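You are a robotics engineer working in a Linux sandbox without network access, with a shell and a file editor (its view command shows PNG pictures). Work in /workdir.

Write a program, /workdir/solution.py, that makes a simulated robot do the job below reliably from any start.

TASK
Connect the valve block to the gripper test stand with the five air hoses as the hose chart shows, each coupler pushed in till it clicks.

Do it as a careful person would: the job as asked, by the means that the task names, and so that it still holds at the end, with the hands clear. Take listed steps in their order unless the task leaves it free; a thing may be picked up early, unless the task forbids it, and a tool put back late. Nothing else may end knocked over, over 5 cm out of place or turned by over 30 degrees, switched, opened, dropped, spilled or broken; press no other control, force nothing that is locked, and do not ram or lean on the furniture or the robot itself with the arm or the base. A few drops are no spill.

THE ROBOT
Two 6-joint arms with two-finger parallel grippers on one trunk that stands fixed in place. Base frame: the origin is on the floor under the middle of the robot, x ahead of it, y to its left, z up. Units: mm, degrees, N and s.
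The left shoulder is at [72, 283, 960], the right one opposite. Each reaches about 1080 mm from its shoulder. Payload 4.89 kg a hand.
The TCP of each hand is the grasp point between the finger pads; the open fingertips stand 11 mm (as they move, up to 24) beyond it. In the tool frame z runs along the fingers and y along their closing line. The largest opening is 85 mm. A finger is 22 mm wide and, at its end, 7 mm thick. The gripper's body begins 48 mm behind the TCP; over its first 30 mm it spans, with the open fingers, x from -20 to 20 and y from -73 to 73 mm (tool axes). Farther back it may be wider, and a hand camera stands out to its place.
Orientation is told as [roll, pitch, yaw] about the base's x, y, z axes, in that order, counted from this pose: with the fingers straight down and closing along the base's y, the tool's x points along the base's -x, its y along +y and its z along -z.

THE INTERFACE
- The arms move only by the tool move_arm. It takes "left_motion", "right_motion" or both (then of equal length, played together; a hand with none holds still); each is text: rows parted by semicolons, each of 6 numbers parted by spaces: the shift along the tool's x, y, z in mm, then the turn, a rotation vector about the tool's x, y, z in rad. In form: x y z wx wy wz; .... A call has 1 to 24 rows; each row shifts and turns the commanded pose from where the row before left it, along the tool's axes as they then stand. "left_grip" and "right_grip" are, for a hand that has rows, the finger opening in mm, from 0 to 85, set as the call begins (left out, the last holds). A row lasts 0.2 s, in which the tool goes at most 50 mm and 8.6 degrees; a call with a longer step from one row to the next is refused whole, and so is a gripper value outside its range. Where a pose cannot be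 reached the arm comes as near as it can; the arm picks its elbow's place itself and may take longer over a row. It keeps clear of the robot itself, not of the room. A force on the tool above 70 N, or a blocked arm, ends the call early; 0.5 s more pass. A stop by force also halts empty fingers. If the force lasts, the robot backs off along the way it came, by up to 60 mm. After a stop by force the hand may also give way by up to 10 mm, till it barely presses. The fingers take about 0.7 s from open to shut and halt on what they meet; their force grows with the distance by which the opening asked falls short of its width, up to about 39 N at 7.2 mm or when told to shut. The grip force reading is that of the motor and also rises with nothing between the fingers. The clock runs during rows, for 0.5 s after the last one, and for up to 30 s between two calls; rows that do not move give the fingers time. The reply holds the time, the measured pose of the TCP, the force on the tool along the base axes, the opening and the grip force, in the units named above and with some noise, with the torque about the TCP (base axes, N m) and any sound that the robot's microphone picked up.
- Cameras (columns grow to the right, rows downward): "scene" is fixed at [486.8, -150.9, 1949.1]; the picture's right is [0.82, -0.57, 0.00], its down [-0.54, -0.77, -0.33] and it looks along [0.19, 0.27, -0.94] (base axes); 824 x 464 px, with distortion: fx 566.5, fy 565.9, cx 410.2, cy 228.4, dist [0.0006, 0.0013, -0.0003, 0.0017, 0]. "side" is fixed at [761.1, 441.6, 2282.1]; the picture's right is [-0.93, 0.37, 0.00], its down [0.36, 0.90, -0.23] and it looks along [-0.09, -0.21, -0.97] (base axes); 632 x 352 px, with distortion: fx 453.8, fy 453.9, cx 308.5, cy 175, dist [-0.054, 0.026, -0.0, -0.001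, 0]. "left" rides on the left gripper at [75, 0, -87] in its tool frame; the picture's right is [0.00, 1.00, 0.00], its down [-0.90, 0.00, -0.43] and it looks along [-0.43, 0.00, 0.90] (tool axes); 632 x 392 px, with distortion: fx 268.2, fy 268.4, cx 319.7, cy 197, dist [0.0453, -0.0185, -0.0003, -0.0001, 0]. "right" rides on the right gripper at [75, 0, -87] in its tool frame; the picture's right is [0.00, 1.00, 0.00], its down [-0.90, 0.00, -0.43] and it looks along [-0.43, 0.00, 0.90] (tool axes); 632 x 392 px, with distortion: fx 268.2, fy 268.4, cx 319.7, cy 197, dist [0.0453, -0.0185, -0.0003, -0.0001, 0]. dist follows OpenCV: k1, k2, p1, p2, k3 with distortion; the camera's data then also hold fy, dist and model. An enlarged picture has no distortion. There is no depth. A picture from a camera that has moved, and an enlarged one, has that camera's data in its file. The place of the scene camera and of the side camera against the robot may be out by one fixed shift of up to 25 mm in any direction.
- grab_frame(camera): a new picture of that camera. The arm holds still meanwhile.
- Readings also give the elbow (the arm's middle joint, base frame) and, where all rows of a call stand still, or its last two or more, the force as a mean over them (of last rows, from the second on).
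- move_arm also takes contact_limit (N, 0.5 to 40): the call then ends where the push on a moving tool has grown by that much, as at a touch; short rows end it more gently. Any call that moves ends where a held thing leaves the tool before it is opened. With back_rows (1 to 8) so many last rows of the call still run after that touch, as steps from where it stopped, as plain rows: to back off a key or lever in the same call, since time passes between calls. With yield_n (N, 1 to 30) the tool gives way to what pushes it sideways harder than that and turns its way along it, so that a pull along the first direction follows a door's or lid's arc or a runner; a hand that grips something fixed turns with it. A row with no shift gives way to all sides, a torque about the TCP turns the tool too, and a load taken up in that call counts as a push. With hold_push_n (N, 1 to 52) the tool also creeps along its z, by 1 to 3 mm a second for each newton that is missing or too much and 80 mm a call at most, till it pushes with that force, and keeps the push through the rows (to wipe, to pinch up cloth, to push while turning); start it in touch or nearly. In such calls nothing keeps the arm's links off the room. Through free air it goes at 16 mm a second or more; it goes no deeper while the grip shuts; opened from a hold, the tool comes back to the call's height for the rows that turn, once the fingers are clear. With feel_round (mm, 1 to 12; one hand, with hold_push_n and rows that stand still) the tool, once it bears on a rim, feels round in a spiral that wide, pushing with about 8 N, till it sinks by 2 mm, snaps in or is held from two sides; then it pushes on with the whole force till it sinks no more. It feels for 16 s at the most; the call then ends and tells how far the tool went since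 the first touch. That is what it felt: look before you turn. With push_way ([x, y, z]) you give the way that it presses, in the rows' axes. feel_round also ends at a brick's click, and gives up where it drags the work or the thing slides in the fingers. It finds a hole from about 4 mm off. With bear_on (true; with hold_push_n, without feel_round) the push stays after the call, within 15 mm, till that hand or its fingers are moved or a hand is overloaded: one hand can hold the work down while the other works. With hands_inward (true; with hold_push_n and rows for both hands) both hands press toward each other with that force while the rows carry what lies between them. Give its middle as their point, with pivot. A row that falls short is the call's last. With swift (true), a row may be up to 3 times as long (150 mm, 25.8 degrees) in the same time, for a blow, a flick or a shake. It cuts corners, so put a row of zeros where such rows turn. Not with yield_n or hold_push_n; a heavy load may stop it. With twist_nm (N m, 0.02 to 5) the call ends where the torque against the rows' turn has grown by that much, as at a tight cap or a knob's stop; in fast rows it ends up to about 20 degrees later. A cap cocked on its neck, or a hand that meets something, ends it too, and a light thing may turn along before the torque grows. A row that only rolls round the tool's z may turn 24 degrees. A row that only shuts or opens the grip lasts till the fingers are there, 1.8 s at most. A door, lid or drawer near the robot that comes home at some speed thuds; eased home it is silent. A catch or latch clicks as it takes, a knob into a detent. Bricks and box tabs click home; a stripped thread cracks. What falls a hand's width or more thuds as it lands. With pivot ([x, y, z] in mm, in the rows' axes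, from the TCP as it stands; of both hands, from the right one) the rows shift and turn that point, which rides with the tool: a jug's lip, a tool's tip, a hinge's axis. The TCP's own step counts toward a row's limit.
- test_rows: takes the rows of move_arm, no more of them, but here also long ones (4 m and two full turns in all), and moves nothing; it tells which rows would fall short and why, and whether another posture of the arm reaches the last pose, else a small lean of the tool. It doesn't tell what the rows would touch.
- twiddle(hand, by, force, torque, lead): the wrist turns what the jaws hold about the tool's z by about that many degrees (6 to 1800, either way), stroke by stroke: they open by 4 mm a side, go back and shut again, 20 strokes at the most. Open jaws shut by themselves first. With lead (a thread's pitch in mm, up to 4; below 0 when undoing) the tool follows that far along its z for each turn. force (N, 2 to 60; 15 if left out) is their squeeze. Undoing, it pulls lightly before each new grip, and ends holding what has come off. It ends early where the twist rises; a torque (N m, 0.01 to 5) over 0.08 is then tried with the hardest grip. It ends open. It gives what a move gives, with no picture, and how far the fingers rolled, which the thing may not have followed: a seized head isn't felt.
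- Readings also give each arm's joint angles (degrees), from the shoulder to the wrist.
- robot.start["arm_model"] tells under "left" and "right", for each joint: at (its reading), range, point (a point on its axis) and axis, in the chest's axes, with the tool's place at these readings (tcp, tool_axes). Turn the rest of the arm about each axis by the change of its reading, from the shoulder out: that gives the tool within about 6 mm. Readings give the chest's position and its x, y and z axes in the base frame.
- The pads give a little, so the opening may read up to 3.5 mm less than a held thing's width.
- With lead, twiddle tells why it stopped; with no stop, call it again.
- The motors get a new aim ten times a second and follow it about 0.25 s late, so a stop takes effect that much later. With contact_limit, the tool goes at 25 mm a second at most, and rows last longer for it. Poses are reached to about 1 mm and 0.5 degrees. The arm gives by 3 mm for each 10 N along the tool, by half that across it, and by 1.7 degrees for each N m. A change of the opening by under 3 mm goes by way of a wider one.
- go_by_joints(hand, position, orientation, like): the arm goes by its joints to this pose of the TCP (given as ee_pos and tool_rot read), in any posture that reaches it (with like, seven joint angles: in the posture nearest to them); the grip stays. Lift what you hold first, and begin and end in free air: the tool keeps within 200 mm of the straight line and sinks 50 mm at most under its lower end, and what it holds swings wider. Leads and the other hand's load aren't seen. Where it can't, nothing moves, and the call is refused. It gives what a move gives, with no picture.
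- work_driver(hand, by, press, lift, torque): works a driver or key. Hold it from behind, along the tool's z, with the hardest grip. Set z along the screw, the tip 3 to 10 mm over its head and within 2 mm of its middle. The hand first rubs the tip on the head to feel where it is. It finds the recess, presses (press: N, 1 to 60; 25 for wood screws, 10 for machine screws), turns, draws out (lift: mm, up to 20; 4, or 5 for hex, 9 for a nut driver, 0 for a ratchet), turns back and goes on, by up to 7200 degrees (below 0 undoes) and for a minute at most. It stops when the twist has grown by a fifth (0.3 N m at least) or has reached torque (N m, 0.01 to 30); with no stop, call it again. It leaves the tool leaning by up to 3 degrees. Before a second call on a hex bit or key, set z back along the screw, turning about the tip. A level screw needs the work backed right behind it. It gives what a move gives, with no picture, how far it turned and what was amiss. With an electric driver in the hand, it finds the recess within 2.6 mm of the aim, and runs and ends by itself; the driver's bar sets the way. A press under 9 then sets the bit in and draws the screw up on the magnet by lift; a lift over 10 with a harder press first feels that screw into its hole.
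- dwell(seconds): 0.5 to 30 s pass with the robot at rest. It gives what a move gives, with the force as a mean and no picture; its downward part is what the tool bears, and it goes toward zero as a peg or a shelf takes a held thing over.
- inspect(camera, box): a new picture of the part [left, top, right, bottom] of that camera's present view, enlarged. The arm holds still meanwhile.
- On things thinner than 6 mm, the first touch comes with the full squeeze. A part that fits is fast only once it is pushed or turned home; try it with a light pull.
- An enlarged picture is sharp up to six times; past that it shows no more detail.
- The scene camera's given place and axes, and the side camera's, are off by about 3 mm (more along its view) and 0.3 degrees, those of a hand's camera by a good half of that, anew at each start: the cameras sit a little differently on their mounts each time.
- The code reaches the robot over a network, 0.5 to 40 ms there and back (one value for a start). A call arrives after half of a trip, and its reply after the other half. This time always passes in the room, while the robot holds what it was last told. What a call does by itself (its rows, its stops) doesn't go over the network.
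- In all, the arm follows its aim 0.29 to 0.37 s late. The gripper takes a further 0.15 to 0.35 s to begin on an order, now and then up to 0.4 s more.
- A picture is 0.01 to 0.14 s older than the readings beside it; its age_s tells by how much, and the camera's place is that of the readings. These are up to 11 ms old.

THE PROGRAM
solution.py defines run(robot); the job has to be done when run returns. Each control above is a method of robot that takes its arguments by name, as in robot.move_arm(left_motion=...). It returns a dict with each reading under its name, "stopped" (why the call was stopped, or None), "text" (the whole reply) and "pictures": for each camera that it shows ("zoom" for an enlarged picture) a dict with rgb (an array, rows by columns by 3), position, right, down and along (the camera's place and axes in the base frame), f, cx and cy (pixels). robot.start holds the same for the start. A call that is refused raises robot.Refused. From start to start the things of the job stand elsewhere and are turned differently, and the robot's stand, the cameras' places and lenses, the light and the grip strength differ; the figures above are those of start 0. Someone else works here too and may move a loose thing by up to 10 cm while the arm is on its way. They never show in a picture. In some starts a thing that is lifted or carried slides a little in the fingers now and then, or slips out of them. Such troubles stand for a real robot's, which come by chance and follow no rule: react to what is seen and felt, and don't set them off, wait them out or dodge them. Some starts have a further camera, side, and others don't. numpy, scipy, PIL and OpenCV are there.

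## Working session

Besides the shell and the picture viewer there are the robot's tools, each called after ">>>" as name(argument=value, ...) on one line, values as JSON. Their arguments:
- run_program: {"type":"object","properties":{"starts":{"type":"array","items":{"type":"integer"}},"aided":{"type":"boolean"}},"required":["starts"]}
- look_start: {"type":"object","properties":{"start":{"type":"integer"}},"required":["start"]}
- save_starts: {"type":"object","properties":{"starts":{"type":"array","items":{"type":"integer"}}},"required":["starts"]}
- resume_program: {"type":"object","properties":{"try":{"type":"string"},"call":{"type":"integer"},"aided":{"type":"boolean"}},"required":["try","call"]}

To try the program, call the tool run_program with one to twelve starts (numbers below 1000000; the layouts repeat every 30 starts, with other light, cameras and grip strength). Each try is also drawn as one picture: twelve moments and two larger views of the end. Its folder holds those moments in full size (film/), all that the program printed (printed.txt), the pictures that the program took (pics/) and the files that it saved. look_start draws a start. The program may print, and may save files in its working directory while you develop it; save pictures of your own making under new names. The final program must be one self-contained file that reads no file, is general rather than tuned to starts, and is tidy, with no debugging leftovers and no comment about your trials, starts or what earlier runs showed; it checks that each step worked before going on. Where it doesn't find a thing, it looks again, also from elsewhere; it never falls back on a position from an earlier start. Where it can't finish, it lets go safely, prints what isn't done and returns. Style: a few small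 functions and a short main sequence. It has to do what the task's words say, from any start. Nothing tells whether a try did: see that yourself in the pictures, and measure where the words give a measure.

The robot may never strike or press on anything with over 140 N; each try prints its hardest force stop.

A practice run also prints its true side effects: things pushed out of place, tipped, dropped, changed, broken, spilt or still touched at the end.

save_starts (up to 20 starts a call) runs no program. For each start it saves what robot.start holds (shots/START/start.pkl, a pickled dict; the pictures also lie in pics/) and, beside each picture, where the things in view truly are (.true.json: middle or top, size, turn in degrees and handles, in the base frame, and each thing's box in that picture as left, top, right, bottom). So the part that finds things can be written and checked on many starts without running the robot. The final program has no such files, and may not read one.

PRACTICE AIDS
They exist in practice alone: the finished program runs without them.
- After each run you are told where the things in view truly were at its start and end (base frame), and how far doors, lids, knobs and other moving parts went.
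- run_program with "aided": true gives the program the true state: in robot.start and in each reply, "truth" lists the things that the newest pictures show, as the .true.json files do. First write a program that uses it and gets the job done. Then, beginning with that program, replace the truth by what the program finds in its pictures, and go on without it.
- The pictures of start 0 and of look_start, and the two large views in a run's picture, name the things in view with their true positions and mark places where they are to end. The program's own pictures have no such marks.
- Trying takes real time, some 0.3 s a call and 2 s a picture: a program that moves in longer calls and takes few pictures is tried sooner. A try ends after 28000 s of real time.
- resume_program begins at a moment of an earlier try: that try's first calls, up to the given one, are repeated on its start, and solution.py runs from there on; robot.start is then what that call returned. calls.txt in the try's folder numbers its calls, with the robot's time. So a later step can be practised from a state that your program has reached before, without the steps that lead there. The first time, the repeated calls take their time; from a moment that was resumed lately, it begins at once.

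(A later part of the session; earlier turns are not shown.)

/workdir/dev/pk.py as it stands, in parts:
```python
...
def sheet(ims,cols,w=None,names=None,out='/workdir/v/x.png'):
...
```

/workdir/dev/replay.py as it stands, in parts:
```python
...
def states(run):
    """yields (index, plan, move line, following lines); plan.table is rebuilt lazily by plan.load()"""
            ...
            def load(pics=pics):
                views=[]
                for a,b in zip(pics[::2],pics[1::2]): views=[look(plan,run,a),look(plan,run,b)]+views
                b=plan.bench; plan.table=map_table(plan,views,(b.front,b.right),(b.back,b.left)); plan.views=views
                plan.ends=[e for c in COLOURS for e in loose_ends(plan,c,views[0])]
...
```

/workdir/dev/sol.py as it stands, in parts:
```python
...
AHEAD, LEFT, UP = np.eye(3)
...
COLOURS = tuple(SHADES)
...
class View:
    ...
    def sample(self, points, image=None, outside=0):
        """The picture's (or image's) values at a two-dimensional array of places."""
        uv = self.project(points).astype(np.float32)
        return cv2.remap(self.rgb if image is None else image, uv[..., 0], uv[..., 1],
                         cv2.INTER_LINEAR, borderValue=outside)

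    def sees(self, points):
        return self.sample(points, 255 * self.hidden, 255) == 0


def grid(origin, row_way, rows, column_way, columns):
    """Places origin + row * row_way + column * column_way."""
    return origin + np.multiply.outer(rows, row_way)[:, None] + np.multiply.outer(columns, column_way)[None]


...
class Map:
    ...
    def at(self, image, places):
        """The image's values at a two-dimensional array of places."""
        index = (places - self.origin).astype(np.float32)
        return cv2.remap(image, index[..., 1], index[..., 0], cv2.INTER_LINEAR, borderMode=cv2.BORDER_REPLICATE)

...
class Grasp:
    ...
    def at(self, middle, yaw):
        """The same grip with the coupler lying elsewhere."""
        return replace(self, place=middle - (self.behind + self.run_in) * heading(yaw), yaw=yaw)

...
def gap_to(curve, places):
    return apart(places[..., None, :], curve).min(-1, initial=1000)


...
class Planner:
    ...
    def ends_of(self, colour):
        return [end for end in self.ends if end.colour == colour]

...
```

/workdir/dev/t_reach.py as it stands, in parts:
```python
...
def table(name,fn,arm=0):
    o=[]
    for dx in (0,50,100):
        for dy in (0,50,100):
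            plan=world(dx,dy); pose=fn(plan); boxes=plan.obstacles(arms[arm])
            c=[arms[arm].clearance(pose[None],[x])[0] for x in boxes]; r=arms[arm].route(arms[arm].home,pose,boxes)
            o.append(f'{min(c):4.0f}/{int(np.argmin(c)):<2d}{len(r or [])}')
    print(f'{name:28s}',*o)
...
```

```bash
cd /workdir; for r in 026 027 028; do echo == $r; grep -v "^  \[" runs/${r}_start171/log.txt | grep -v "^SETUP\|^PLUG\|before\|pushed" | sed -E 's/(red|green|yellow)[01]:[-0-9,?]+ //g' | cut -c1-170; done; python dev/replay.py 4 470 026_start171:0,1,2,3,4,5,6 027_start171:0,1,2,3,4,5,6 028_start171:0,1,2,3,4,5,6
```

```text
== 026
ENDS blue0:660,-12,-24 blue1:581,-78,-34 black1:666,-34,-49
MOVE 0 ('black', 1) left [681.5 -52.4 866.2] -49 behind -24 0 0 0 raised 0 to (array([728.8,   4.4, 866.2]), -40, 64.0) black red blue yellow green 
   closer [681.2 -52.6 866.2] -49 was [681.5 -52.4 866.2] -49 room 19.0 was 18.0 gap 16.8
   down [ 0.8 -0.7  0.1  0.1 -0.1 -0.1]
   ran in [-8.3  9.7  1.2  0.1 -0.1 -0.1]
ENDS blue0:715,47,-3 blue1:583,-80,-46 black1:720,12,-34
MOVE 1 ('black', 1) left [718.5  12.9 866.2] -34 behind 2.0 0 9 0 raised 0 to (array([ 720.4, -107.4,  866.2]), -69, 64.0) black red blue yellow green 
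   closer [719.6  13.  866.2] -34 was [718.5  12.9 866.2] -34 room 11.0 was 10.0 gap 3.3
   down [-1.1 -0.3 -0.4 -0.  -0.1  0.2]
ENDS blue0:745,-47,-7 blue1:597,-134,-57 black1:722,-110,-67
MOVE 2 ('blue', 0) left [743.2 -46.9 866.2] -7 behind 2.0 10 0 0 raised 0 to (array([525.5,  98.8, 866.2]), 71, 64.0) black red blue yellow green 
   closer [744.2 -46.5 866.2] -7 was [743.2 -46.9 866.2] -7 room 13.0 was 13.0 gap 21.3
   down [ 1.8 -0.9 -0.1  0.3 -0.1  0.1]
ENDS blue0:537,81,128 blue1:570,-79,-61 black1:683,-57,-45
MOVE 3 ('black', 1) left [681.2 -56.1 866.2] -45 behind 2.0 6 0 0 raised 0 to None black red blue yellow green 
   closer [681.3 -56.  866.2] -44 was [681.2 -56.1 866.2] -45 room 13.0 was 13.0 gap 64.7
   down [ 0.7  1.4 -0.  -0.1  0.2  0.1]
ENDS blue0:581,47,68 blue1:570,-80,-60
MOVE 4 ('red', 0) left [667.1 226.8 866.2] -3 behind 2.0 6 0 0 raised 0 to None red blue yellow green 
   closer [667.1 227.9 866.2] -3 was [667.1 226.8 866.2] -3 room 13.0 was 13.0 gap 30.9
   down [-0.  -0.   0.1 -0.1  0.   0. ]
ENDS blue0:580,45,-111 blue1:570,-80,-60
MOVE 5 ('red', 1) left [675.7 151.6 866.2] -37 behind 2.0 6 0 0 raised 0 to None red blue yellow green 
   closer [676.4 151.5 866.2] -37 was [675.7 151.6 866.2] -37 room 21.0 was 4.5 gap 59.8
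   down [-0.3  2.  -0.1  0.1  0.  -0.1]
ENDS blue0:580,45,-112 blue1:570,-79,-60
MOVE 6 ('blue', 0) left [580.4  47.  866.2] -112 behind 2.0 0 0 0 raised 3.6 to (array([525.7, 203.8, 866.2]), 77, 64.0) blue yellow green 
TROUBLE it does not lie as expected
DONE 4
== 027
ENDS blue0:601,38,-39 blue1:533,11,-56 black1:599,13,-65
MOVE 0 ('blue', 0) left [520.7 203.6 866.2] -43 behind 190.0 0 0 0 raised 0 to (array([508.6, 272.5, 866.2]), -68, 50) black red blue yellow green 
   closer [520.1 202.8 866.2] -40 was [520.7 203.6 866.2] -43 room -1.0 was 3.5 gap 94.6
TROUBLE it does not lie as expected
ENDS blue0:600,38,-40 blue1:533,11,-56 black1:598,13,-65
MOVE 1 ('blue', 0) left [502.4 213.3 866.2] -20 behind 210.0 0 0 0 raised 0 to (array([490.2, 282.2, 866.2]), -60, 50) black red blue yellow green 
   closer [502.4 213.3 866.2] -20 was [502.4 213.3 866.2] -20 room 10.0 was 8.0 gap 118.8
   down [ 0.4  0.5  0.2 -0.3 -0.1 -0.2]
ENDS blue0:499,100,-65 blue1:567,91,-48 black1:562,63,-74
MOVE 2 ('black', 1) left [568.2  39.9 866.2] -74 behind -24 0 0 0 raised 0 to (array([729.3,  19.9, 866.2]), -36, 64.0) black red blue yellow green 
   closer [567.8  39.9 866.2] -74 was [568.2  39.9 866.2] -74 room 26.5 was 27.0 gap 21.1
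   down [-0.1  0.  -0.2  0.  -0.1 -0.2]
   ran in [-3.6 13.8  1.7  0.  -0.1 -0.2]
ENDS blue0:499,100,-64 blue1:570,84,-52 black1:563,56,-78
MOVE 3 ('black', 1) left [568.   32.2 866.2] -78 behind -24 0 0 0 raised 0 to (array([725.8, -88.1, 866.2]), -62, 64.0) black red blue yellow green 
   closer [566.7  32.7 866.2] -79 was [568.   32.2 866.2] -78 room 27.5 was 27.5 gap 21.1
   down [ 0.4 -0.7 -0.1  0.2 -0.1 -0.2]
   ran in [-2.6 13.3  1.4  0.2 -0.  -0.2]
ENDS blue0:570,21,-35 blue1:664,-20,-7 black1:690,-52,-35
MOVE 4 ('blue', 0) left [568.1  22.1 866.2] -35 behind 2.0 0 0 0 raised 0 to (array([586.8, 203.8, 866.2]), 109, 64.0) black red blue yellow green 
TROUBLE it does not lie as expected
ENDS blue0:570,20,-35 blue1:664,-20,-7 black1:690,-52,-34
MOVE 5 ('blue', 0) left [514.9  43.1 866.2] -12 behind 60.0 0 0 0 raised 0 to (array([479.9, -17.5, 866.2]), 23, 8) black red blue yellow green 
   closer [516.   47.  866.2] -15 was [514.9  43.1 866.2] -12 room 9.0 was 19.0 gap 124.4
   down [ 0.4  0.8 -0.   0.1  0.1  0. ]
ENDS blue0:545,-9,164 blue1:639,-20,10 black1:674,-44,-19
MOVE 6 ('blue', 1) left [637.  -20.3 866.2] 10 behind 2.0 0 0 0 raised 3.6 to (array([614.7, -77.9, 866.2]), -45, 64.0) black red blue yellow green 
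   closer [637.  -20.5 866.2] 12 was [637.  -20.3 866.2] 10 room 7.0 was 9.0 gap 2.8
   down [ 0.5 -0.8  0.1 -0.2  0.1  0. ]
DONE 1
== 028
ENDS blue0:601,37,-40 blue1:533,11,-56 black1:599,12,-66
MOVE 0 ('blue', 0) left [520.8 203.2 866.2] -44 behind 190.0 0 0 0 raised 0 to (array([508.7, 272.1, 866.2]), -69, 50) black red blue yellow green 
   closer [520.2 202.4 866.2] -41 was [520.8 203.2 866.2] -44 room -2.0 was 2.5 gap 94.4
TROUBLE it does not lie as expected
ENDS blue0:600,38,-40 blue1:533,11,-56 black1:598,12,-66
MOVE 1 ('blue', 0) left [502.5 213.2 866.2] -20 behind 210.0 0 0 0 raised 0 to (array([490.3, 282.1, 866.2]), -60, 50) black red blue yellow green 
   closer [502.5 213.2 866.2] -20 was [502.5 213.2 866.2] -20 room 10.0 was 8.0 gap 119.9
   down [ 2.   0.2 -0.   0.2 -0.4  0.3]
ENDS blue0:502,98,-66 blue1:567,94,-48 black1:563,65,-74
MOVE 2 ('black', 1) left [569.5  41.6 866.2] -74 behind -24 0 0 0 raised 0 to (array([729.6,  35.5, 866.2]), -32, 64.0) black red blue yellow green 
   closer [569.2  41.6 866.2] -74 was [569.5  41.6 866.2] -74 room 28.0 was 29.5 gap 22.8
   down [ 0.7 -1.8 -0.1 -0.   0.2 -0.1]
   ran in [-3.6 11.9  2.3 -0.   0.2 -0.1]
ENDS blue0:503,98,-65 blue1:569,84,-52 black1:564,56,-76
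MOVE 3 ('black', 1) left [570.   32.5 866.2] -76 behind -24 0 0 0 raised 0 to (array([726.4, -72.8, 866.2]), -59, 64.0) black red blue yellow green 
   closer [570.2  33.4 866.2] -75 was [570.   32.5 866.2] -76 room 26.5 was 26.5 gap 21.1
   down [ 0.7 -0.1 -0.1 -0.   0.1 -0.1]
   ran in [-3.  13.4  1.2 -0.   0.1 -0.2]
ENDS blue0:503,98,-66 blue1:572,75,-54 black1:567,48,-77
MOVE 4 ('blue', 1) left [492.3 288.2 866.2] 10 behind 250.0 0 0 0 raised 0 to (array([480.1, 357.1, 866.2]), -30, 8) black red blue yellow green 
   closer [492.1 289.2 866.2] 7 was [492.3 288.2 866.2] 10 room 16.0 was 16.0 gap 100.3
   down [-0.8  0.3  0.1  0.2  0.1  0. ]
ENDS blue0:533,242,78 blue1:555,127,-58 black1:546,99,-84
MOVE 5 ('black', 1) left [548.4  74.8 866.2] -84 behind -24 0 0 0 raised 0 to (array([653.7,  94.2, 866.2]), -41, 64.0) black red blue yellow green 
   closer [548.5  74.  866.2] -83 was [548.4  74.8 866.2] -84 room 29.5 was 27.0 gap 23.7
   down [ 1.4  0.3 -0.2 -0.1 -0.1 -0.1]
   ran in [-0.6 14.3  1.5 -0.1 -0.1  0. ]
ENDS blue0:573,142,-27 blue1:629,126,-6 black1:645,98,-36
MOVE 6 ('blue', 1) left [494.7 188.  866.2] -24 behind 150.0 0 0 0 raised 0 to (array([478.2, 281.6, 866.2]), -46, 50) black red blue yellow green 
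   closer [494.  186.1 866.2] -21 was [494.7 188.  866.2] -24 room 15.0 was 23.0 gap 56.1
   down [ 0.1  0.3  0.1  0.1 -0.  -0.1]
DONE 1
['71:0', '71:1', '71:2', '71:3', '71:4', '71:5', '71:6', '71:0', '71:1', '71:2', '71:3', '71:4', '71:5', '71:6', '71:0', '71:1', '71:2', '71:3', '71:4', '71:5', '71:6']
```

View /workdir/v/x.png

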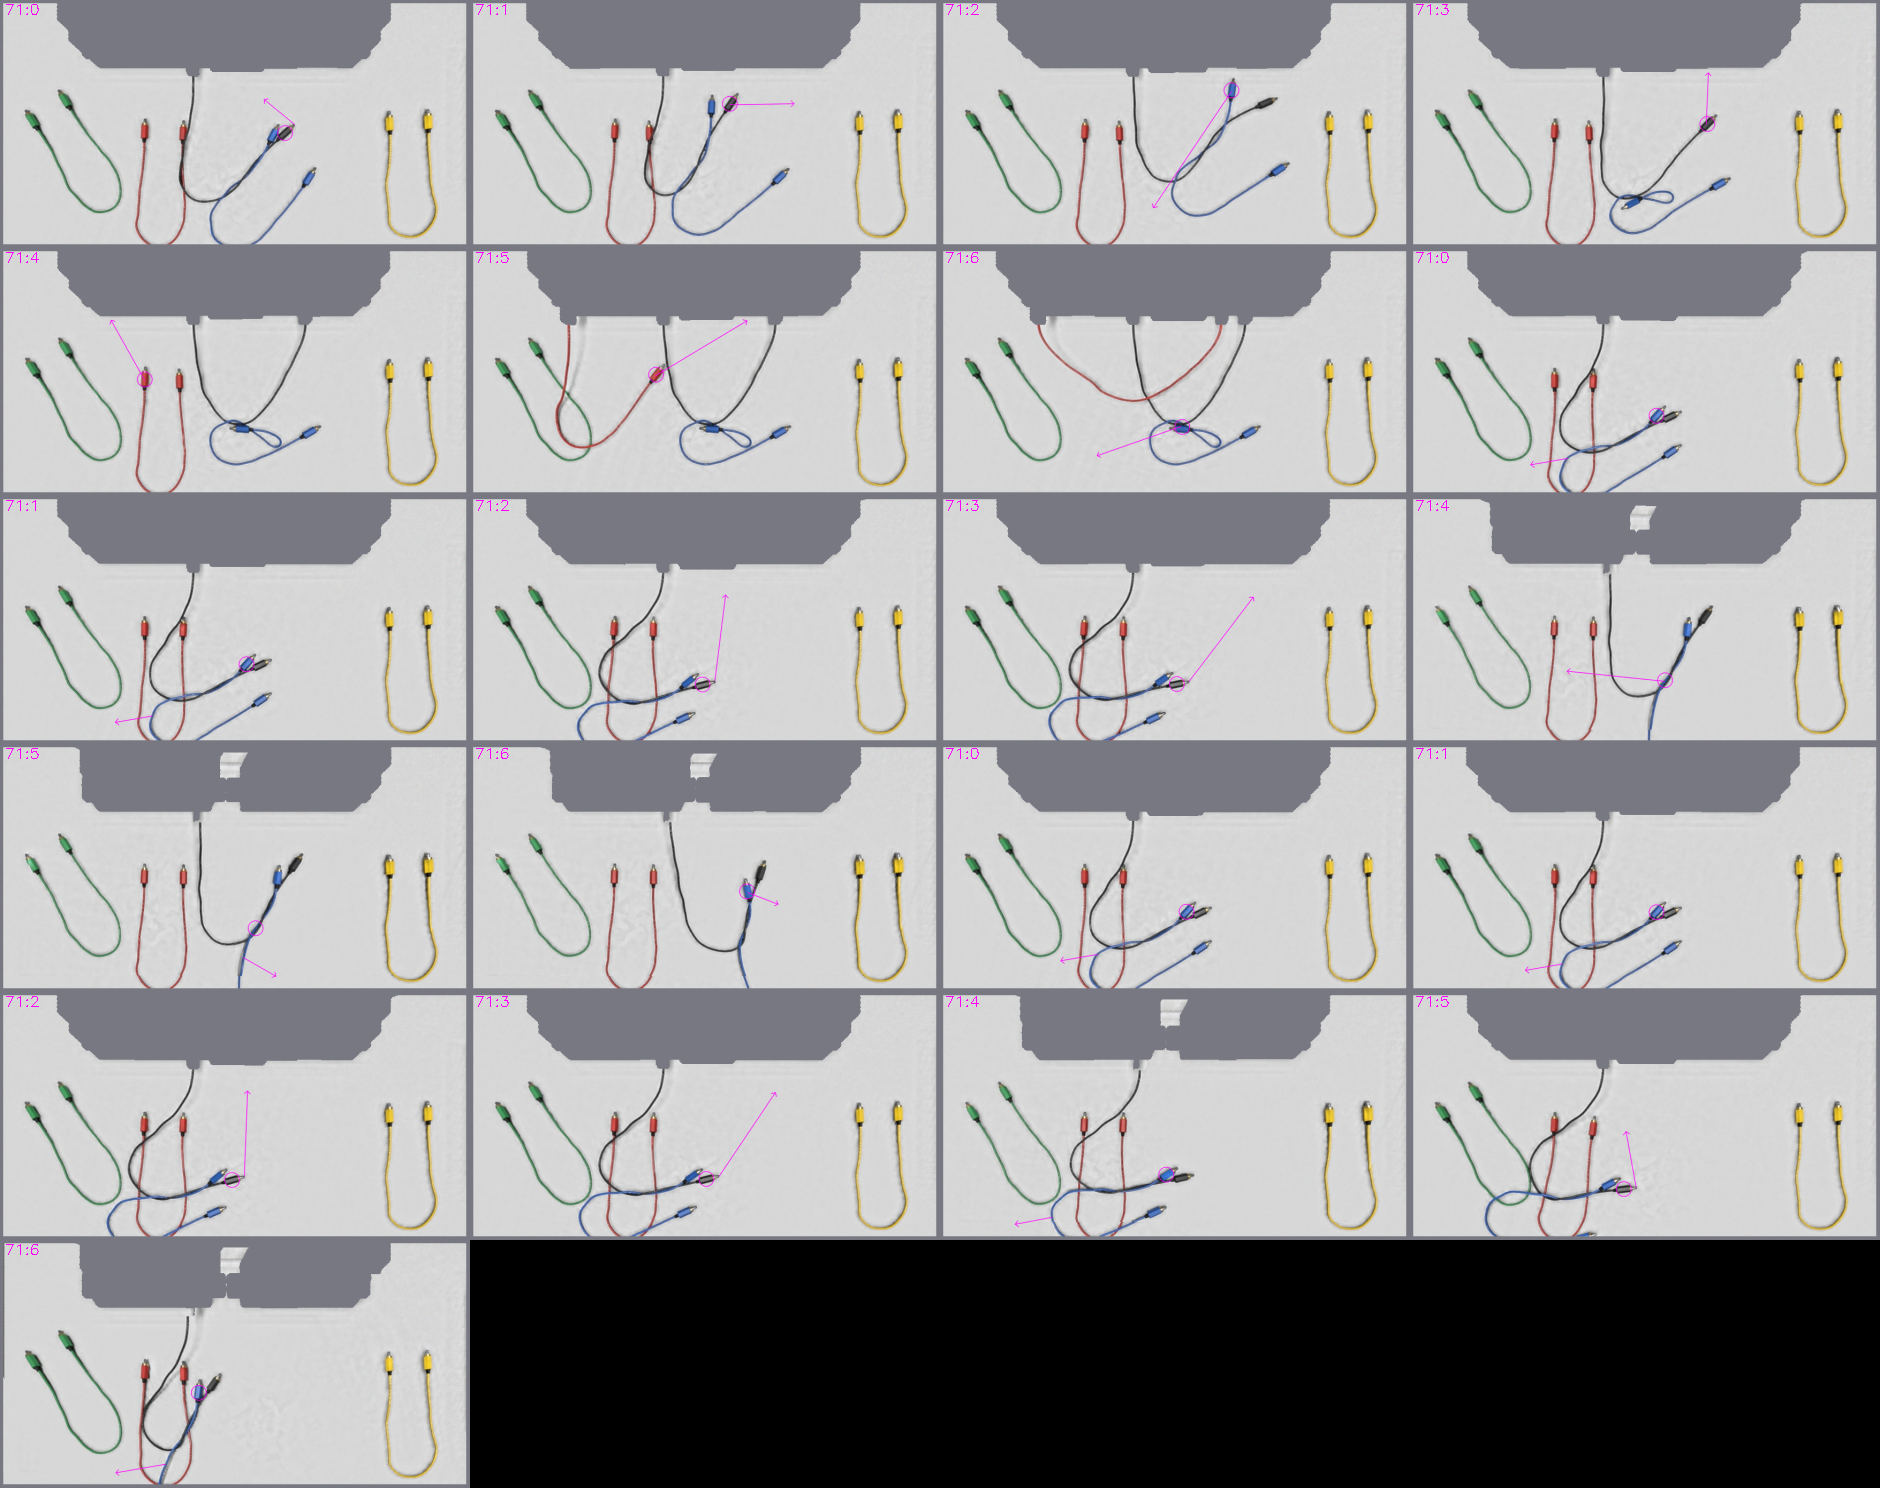

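```bash
cd /workdir; sed -n '/^MOVE 2 /,/^ENDS/p' runs/028_start171/log.txt | sed 's/head pan, tilt: \[[^]]*\]//' | grep -A6 "ran in" | cut -c1-220; cat > dev/st_cross.py <<'E'
import sys,glob,os,subprocess; sys.path.insert(0,'dev')
from replay import *
seqs={}
for n in ('022','023','024'):
    for l in subprocess.run(['python','dev/sm.py',n],capture_output=True,text=True).stdout.split('\n'):
        if l: seqs.setdefault(int(l.split()[0][9:])%30,[]).append((l.split()[0],l.split('|')[0][13:]))
for lay in sorted(seqs):
    run=seqs[lay][0][0]
    k,plan,line,rest=next(states(run)); plan.load(); out=[]
    for e in plan.ends:
        s=''
        for c in COLOURS:
            if c==e.colour or not plan.ends_of(c): continue
            h=np.concatenate([x.hose for x in plan.ends_of(c)]); pts=np.array([p for a,b in zip(e.hose,e.hose[1:]) for p in np.linspace(a,b,5,endpoint=False)])[:260]
            near=gap_to(h,pts)<4; lab,n=ndimage.label(near); top=plan.table.at(plan.table.layers[c],pts[None])[0]
            for i in range(1,n+1): s+=f' {"under" if top[lab==i].max()>.5 else "over"}-{c}@{np.flatnonzero(lab==i)[0]}'
        if s: out.append(f'{e.colour}{e.block}:{s}')
    print(lay,'; '.join(out))
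    for r,q in seqs[lay]: print('      ',q[:110])
E
python dev/st_cross.py
```

```text
   ran in [-3.6 11.9  2.3 -0.   0.2 -0.1]
  [32] t=480 l rows=1 {'left_grip': 0} [565.6, 53.5, 886.4] [-0.1, -0.2, -74.0] f [0.07, 0.11, 0.36] w 13.8 26.1 
  [33] t=482 l rows=23 {'contact_limit': 6} [567.3, 46.0, 887.2] [-0.1, -0.1, -74.0] f [-0.2, 0.4, -0.2] w 13.8 26.0  stopped in row 4 (left hand): the force on the tool changed by as much as was asked; the commanded pos
  [34] t=483 l rows=2 {'contact_limit': 4} [567.4, 45.6, 886.3] [-0.1, -0.1, -74.0] f [0.3, -0.5, 0.8] w 13.8 24.8  stopped in row 2 (left hand): the force on the tool changed by as much as was asked; the commanded pose 
  [35] t=484 l rows=1 {'left_grip': np.float64(34.0)} [567.4, 45.6, 886.4] [-0.1, -0.1, -74.0] f [-0.07, 0.11, 0.25] w 34.5 0.1 
  [36] t=487 l rows=13 {'contact_limit': 4} [567.5, 46.5, 948.4] [-0.1, -0.1, -74.0] f [1.0, 0.2, 0.7] w 34.5 0.2 
  [37] t=491 l rows=13 {'contact_limit': 4} [567.0, 45.4, 1003.7] [-0.1, -0.1, -74.0] f [-0.4, 0.0, -0.5] w 34.5 0.1 
0 red0: under-black@235; red1: under-black@114 under-black@194; black0: over-red@91 under-red@169; black1: under-red@251
        B0s1s' K0P1P R1s1r0P1P B1P0P Y0h0s'1h1Po0P G1h!1h1s0P1Pf 
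1 
        B0s K0P1P R0P1P B0r0P1P Y0s'1h1P0r0P G1s0P1P 
2 
        B0s K0P1P R0P1P B0Po1P Y0s1P0P G1s0P1P 
3 
        B0s K0P1P R0P1P B0s1P0P Y0s1P0P G1s0P1P 
4 
        B0s'!0r' K0P1P R0P1P B1P'o0P Y0s1P0P G1s0P1P 
5 
        R1s B0s K0P1P R0P1P B1P0P Y0s1P0P G1s0P1P 
6 red0: over-black@157; black0: under-red@73
        K1P0P B0s0r R0P1P B0Po1P Y0s1h1h1P0P G1s0P1P 
7 red1: over-black@126; black1: under-red@151
        R0s B0s K0P1P R0P1P Y0s1P0P B1h'1P0P G1s0P1P 
8 red0: over-green@6 over-green@97; red1: over-green@42 over-green@129; yellow1: under-blue@162; green0: under-red@97 under-red@189; green1: under-red@53 under-red@132 under-red@243; blue1: over-yellow@47
        B0r K0P1P R0P1P Y0s B1s Y1P'0P B0P1h1P G1h1s0P1P Traceback (most recent call last):
  File "/workdir/dev/st_cross.py", line 15, in <module>
    near=gap_to(h,pts)<4; lab,n=ndimage.label(near); top=plan.table.at(plan.table.layers[c],pts[None])[0]
         ~~~~~~^^^^^^^
  File "/workdir/dev/sol.py", line 790, in gap_to
    return apart(places[..., None, :], curve).min(-1, initial=1000)
           ~~~~~^^^^^^^^^^^^^^^^^^^^^^^^^^^^^
  File "/workdir/dev/sol.py", line 786, in apart
    return np.linalg.norm((a - b)[..., :2], axis=-1)
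                           ~~^~~
ValueError: operands could not be broadcast together with shapes (1,0) (176,3) 
```

```bash
cd /workdir; sed -i 's/^        s=.. *$/        s=""\n        if len(e.hose)<3: continue/' dev/st_cross.py; python dev/st_cross.py | sed -n '/^9 /,$p'
```

```text
9 blue1: over-black@41; black0: over-blue@109 under-blue@228; black1: under-blue@191
        B1s0s K0P B1r K1P R0P1P B1r1h Y0s'1h B1Po0P Y0h'1P0P G1s0P1P 
10 red0: over-black@234; red1: over-black@91 over-black@195; yellow1: over-blue@142; blue1: under-yellow@94; black0: under-red@111 under-red@231; black1: under-red@196
        B0s K0P1P R0P1P Y0s1P0P B1P0P G1h1s0P1P 
11 yellow0: over-blue@34; blue0: under-yellow@194; blue1: under-yellow@233
        B0s Y0r B1s K1s0P1P R0h0s B0h'0h0r!1sc R1h Y0s1P0P R1s B0s1r!1h1P0P R0h0P1r1P G1s0P1P 
        B0s1s!1r!1h K0P1P R0P1P B1P0P Y0h'0r1P0P G1s0P1P 
12 red0: over-black@242; red1: over-black@58 over-black@179; black0: under-red@80 under-red@243; black1: under-red@181
        B0s K0P1P G1s R0P1P B1P0P Y0s1h1P0P G0P1P 
13 
        B1s K0P1P B0s R0P1P Y0s'1Po0P B1r!1h'1P0Po G1s0P1P 
        B1s K0P1P B0s R0P1P B1P!1r0rc0Po1P Y0s'1P0P G1s0P1P 
14 red0: over-black@188; red1: under-black@82 over-black@241; black0: over-red@44 under-red@168; black1: under-red@259
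        R1s B1s K0P1r1P B0s R0s B1P0Po R0P1Po Y0s1Po0P G1h1s0P1P 
15 red0: under-green@87; green0: over-red@164
        K0P1P Y0h'0h'0s1s1P'0P R1s0r(slip)!0P!0h0P1P B0s1P0P G1s0P1Po 
16 
        R1s B0s K0P1P R0P1h1r1h1P B0r0P1P Y0s1h1P0P G1s0P1P 
        R1s1h B0s K0P1P R0P1r!1h1P G1s B0r0r!0h0P1P G1r0P1P Y0s1h1P0r0P 
17 blue0: over-black@15 over-black@123; black0: under-blue@176; black1: under-blue@89 under-blue@246
        B0s K0P1P!1r!1h'1P R0r0P1P B1P0P Y0s1P0P G1s0P1P 
        B0s K1s0P1P R0r0P1P B0r1P0P Y0s1P0P G1s0P1P 
18 
        B0s1s K0P1P R0P1P B0r0Po1P Y0s1h1P0P G1s0P1P 
19 blue0: over-black@59 under-black@158; black0: under-blue@220; black1: under-blue@101 under-blue@209
        B0s K0P1P R0P1P B0P1P Y0s1P0P G1s0Pf1P 
20 red0: over-green@56 under-green@146 under-black@254; red1: under-black@172; green0: over-red@209; green1: under-red@119 over-red@221; black0: under-red@89
        B1s K1P0r0P B0s0r R0P1P B1P0Po Y0s1h1P0P G1h1r0P1P 
        B1s K1P0P B0s0r R0P1P B0P1r1r1P Y0s1h1P0P__ G1h!_1h*!1h*!1h*!1h*1r0P1P 
21 blue0: under-black@110 over-black@207; blue1: over-black@222; black1: under-blue@61 under-blue@151
        B0s K0P B0h___ K1h'*!1h*!1h*!1h*_1r!__1h*!1h*______ R0P1r1Po______ B0h'__ K1r!_1h*!1h*!1h*___1h*!1h*!__1s*!1r
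22 red0: over-green@76 under-green@154; green0: over-red@202; green1: under-red@141 over-red@227
        B1s'!1r'(slip)!1h K1r'0P1P B0s0r(slip)! R0P1P B0h0P1r1P Y0s1h1P0P G1s0P1P 
23 red0: over-green@139 over-green@160 under-green@170; red1: under-green@254; green1: under-red@104 over-red@129
        K0P1r1P R0s1s B0P1s1P Y0s'1s1P'0P R0P1P G1r!1h'1s0P1P 
24 yellow0: over-blue@46 over-blue@83
        B0s K0P1P R0P1Pf B1P0P Y0s1h1r1P'0P G1h1s0Pf1P 
        B0s K0P1P R0P1P B0s1P0P Y0s1h1r1P'0P G1h1s0P1P 
25 red1: over-black@82 over-black@150; black0: under-red@137 under-red@211; black1: under-red@217
        B0s K0P1P R0P1Po B0P1rc1r(slip)!1h1P Y0h0s1h1P0r0P G1s0P1Po 
26 red0: under-black@169; red1: under-blue@111 under-blue@162 over-black@258; blue0: over-red@106 over-red@154 over-red@156 over-black@185; blue1: over-black@243; black0: over-red@103; black1: under-blue@94
        R1s K1r0P R1s!1r K1P B1s R0s B0P1r1P R1r Y0s' R1r Y1s1P'0P G1s R0P1r1r1r1Poo G0P1P 
27 yellow0: over-blue@118; blue0: under-yellow@220; blue1: under-yellow@208
        B1s'(thud) K0P1P R0P1P B0P Y0h B1P Y0h1P0r0P G1s0P1P 
28 yellow0: over-black@152 over-black@209; yellow1: under-black@225; blue1: under-black@107; black0: over-yellow@257 under-blue@246; black1: under-yellow@118 under-yellow@171 over-blue@183
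        B0s K0P1P B1sc R0P1P B1r!1h' Y0s1P0P B1P0P G1s0P1P 
29 
        K1r0P1P R0s B1h1r R0P1P B0P1r!_1h1r!1r1r!1h1P Y0s1P0P G1s0P1P 
```

```bash
cd /workdir; cat > /tmp/x.py <<'E'
import sys; sys.path.insert(0,'dev')
from replay import *
ims=[];names=[]
for run,c in [('024_start171',(570,0)),('024_start169',(520,60)),('022_start164',(650,170)),('022_start176',(660,130)),('024_start197',(610,-10)),('022_start159',(670,30))]:
    k,plan,line,rest=next(states(run)); plan.load()
    pl=grid(np.r_[c,862.],-AHEAD,np.arange(-150,130,.45),-LEFT,np.arange(-130,130,.45)); im=np.zeros(pl.shape,np.float32)
    for v in plan.views[::-1]: s=v.sees(pl); im[s]=v.sample(pl)[s]
    ims.append(im*220/np.median(im)); names.append(run)
pk.sheet(ims,3,None,names)
E
python /tmp/x.py
```

```text
(no output)
```

View /workdir/v/x.png

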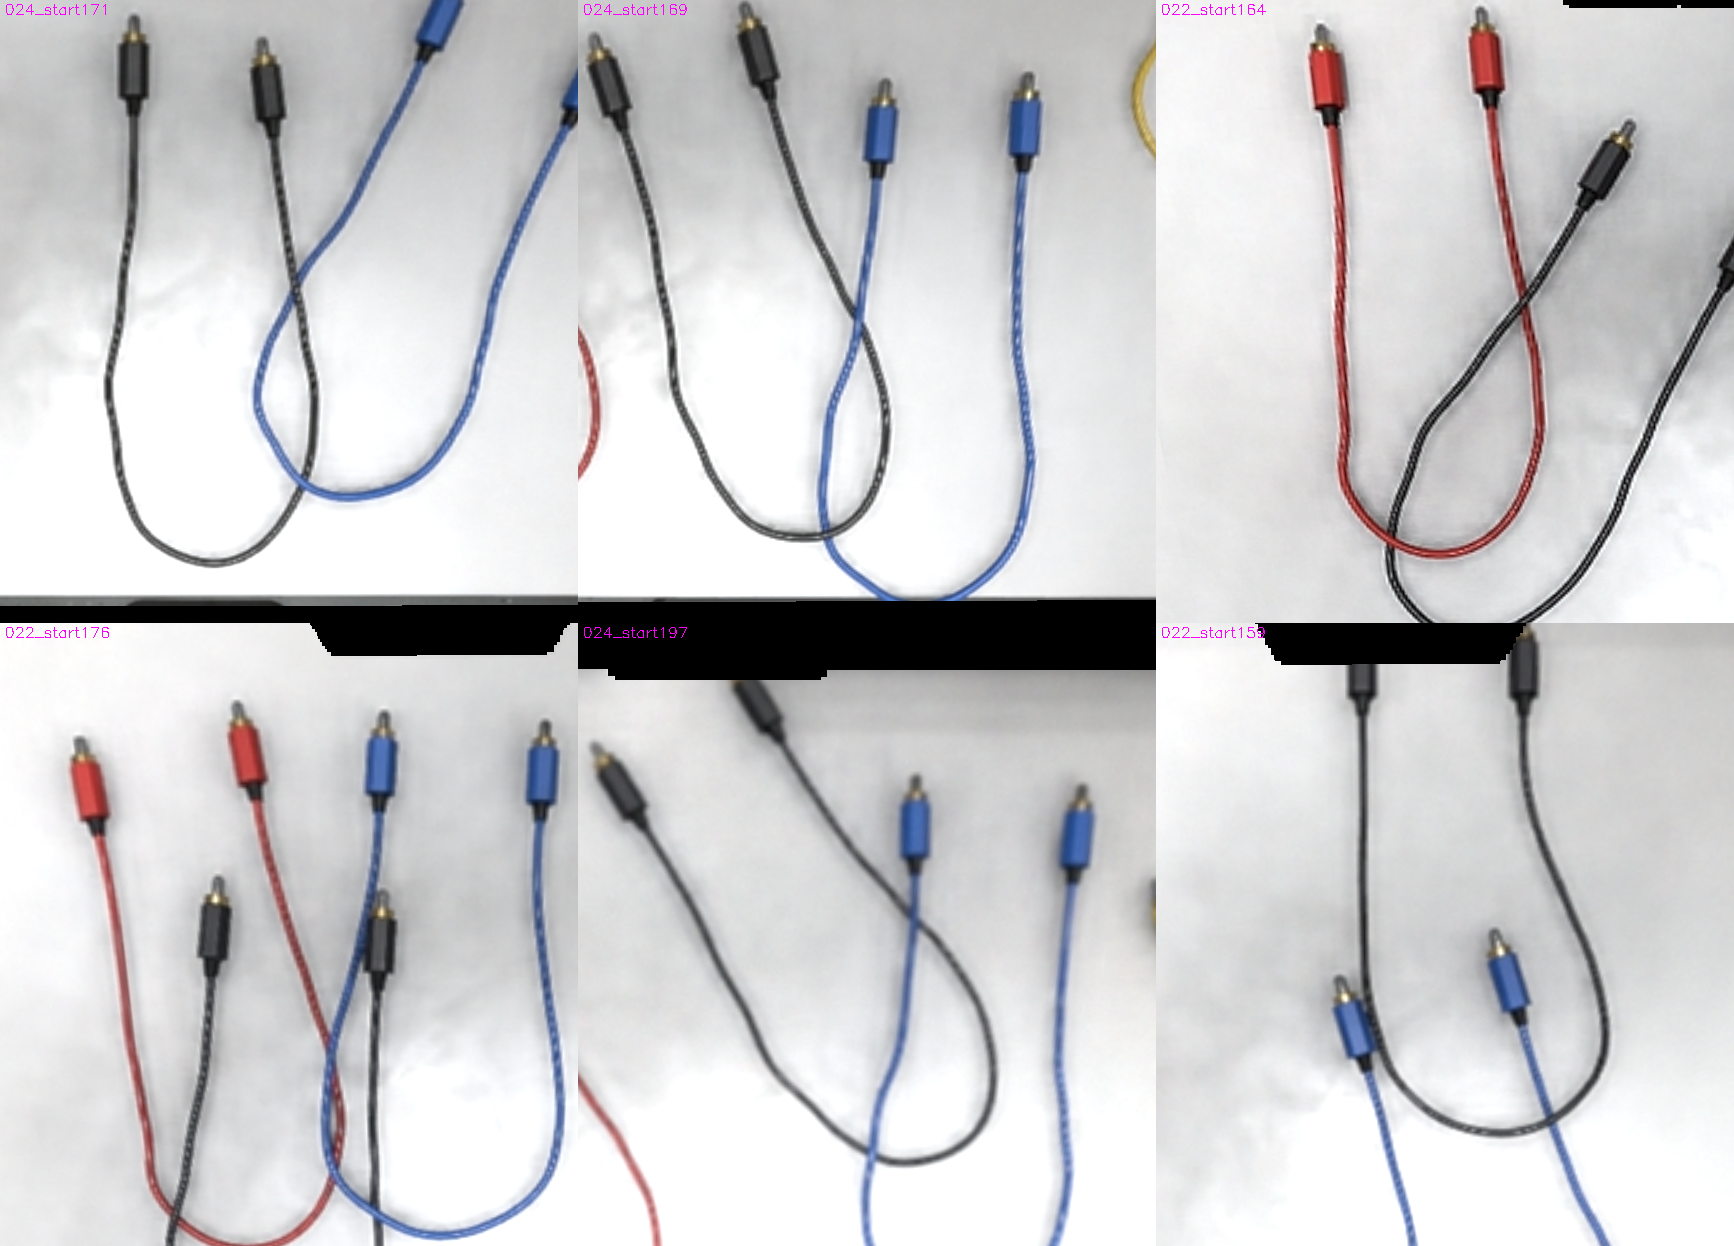

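```bash
cd /workdir; ls; ls src dev; wc -l src/*; cat mk.sh build.sh
```

```text
build.sh
dev
mk.sh
pics
runs
shots
solution.py
src
start0
v
dev:
all_sim.sh
base0.py
cache_ends.py
cross.py
diffchoose.py
faces.pk
geo.py
lay.py
log.py
m_cal.py
m_small.py
m_survey.py
mkresume.py
mont.py
ov.py
pk.py
rechoose.py
replay.py
sm.py
sol.py
src_v1
st_cross.py
st_push.py
st_raised.py
st_roles.py
st_second.py
st_shift.py
st_signs.py
t_cal.py
t_chart.py
t_chart0.py
t_close.py
t_col.py
t_dbg.py
t_lab.py
t_lab2.py
t_lab3.py
t_map.py
t_ortho.py
t_plan.py
t_reach.py
t_rig.py
t_room.py
t_seat.py
t_sim.py
t_x.py
t_y.py
truth.py

src:
10_head.py
15_arm.py
20_rig.py
30_table.py
35_chart.py
50_plan.py
60_work.py
80_main.py
  168 src/10_head.py
  137 src/15_arm.py
   94 src/20_rig.py
  170 src/30_table.py
   85 src/35_chart.py
  404 src/50_plan.py
  316 src/60_work.py
   16 src/80_main.py
 1390 total
#!/bin/bash
# development build: sources + logging + a main
cd /workdir; cat src/[0-8]*.py > dev/sol.py; cat src/[0-8]*.py dev/log.py "$@" > solution.py
#!/bin/bash
# final build: sources without the development lines
cd /workdir; cat src/[0-9]*.py | grep -v '#DBG$' > ${1:-solution.py}
python - ${1:-solution.py} <<'P'
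import ast,sys,re,collections
s=open(sys.argv[1]).read(); t=ast.parse(s)
for i,l in enumerate(s.split('\n'),1):
    if len(l)>120 or l!=l.rstrip() or re.search(r'\blog\(|DBG|Spy',l.replace('np.log(','')): print('line',i,len(l),l)
words=collections.Counter(re.findall(r'\w+',s))
for n in ast.walk(t):
    names=[n.name] if isinstance(n,(ast.FunctionDef,ast.ClassDef)) else [n.id] if isinstance(n,ast.Name) else [n.attr] if isinstance(n,ast.Attribute) and isinstance(n.ctx,ast.Store) else [a.asname or a.name for a in n.names] if isinstance(n,(ast.Import,ast.ImportFrom)) else []
    for x in names:
        if words[x]==1 and not(isinstance(n,ast.Name) and isinstance(n.ctx,ast.Load)): print('unused',x)
top={n.name for n in t.body if isinstance(n,(ast.FunctionDef,ast.ClassDef))}
for f in ast.walk(t):
    if isinstance(f,ast.FunctionDef):
        st={n.id for n in ast.walk(f) if isinstance(n,ast.Name) and isinstance(n.ctx,ast.Store)}|{a.arg for a in f.args.args}
        ld={n.id for n in ast.walk(f) if isinstance(n,ast.Name) and isinstance(n.ctx,ast.Load)}
        if st-ld-{'_','self'}: print('unused in',f.name,st-ld-{'_','self'})
        if st&top: print('shadows in',f.name,st&top)
print(s.count('\n'),'lines')
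P
```

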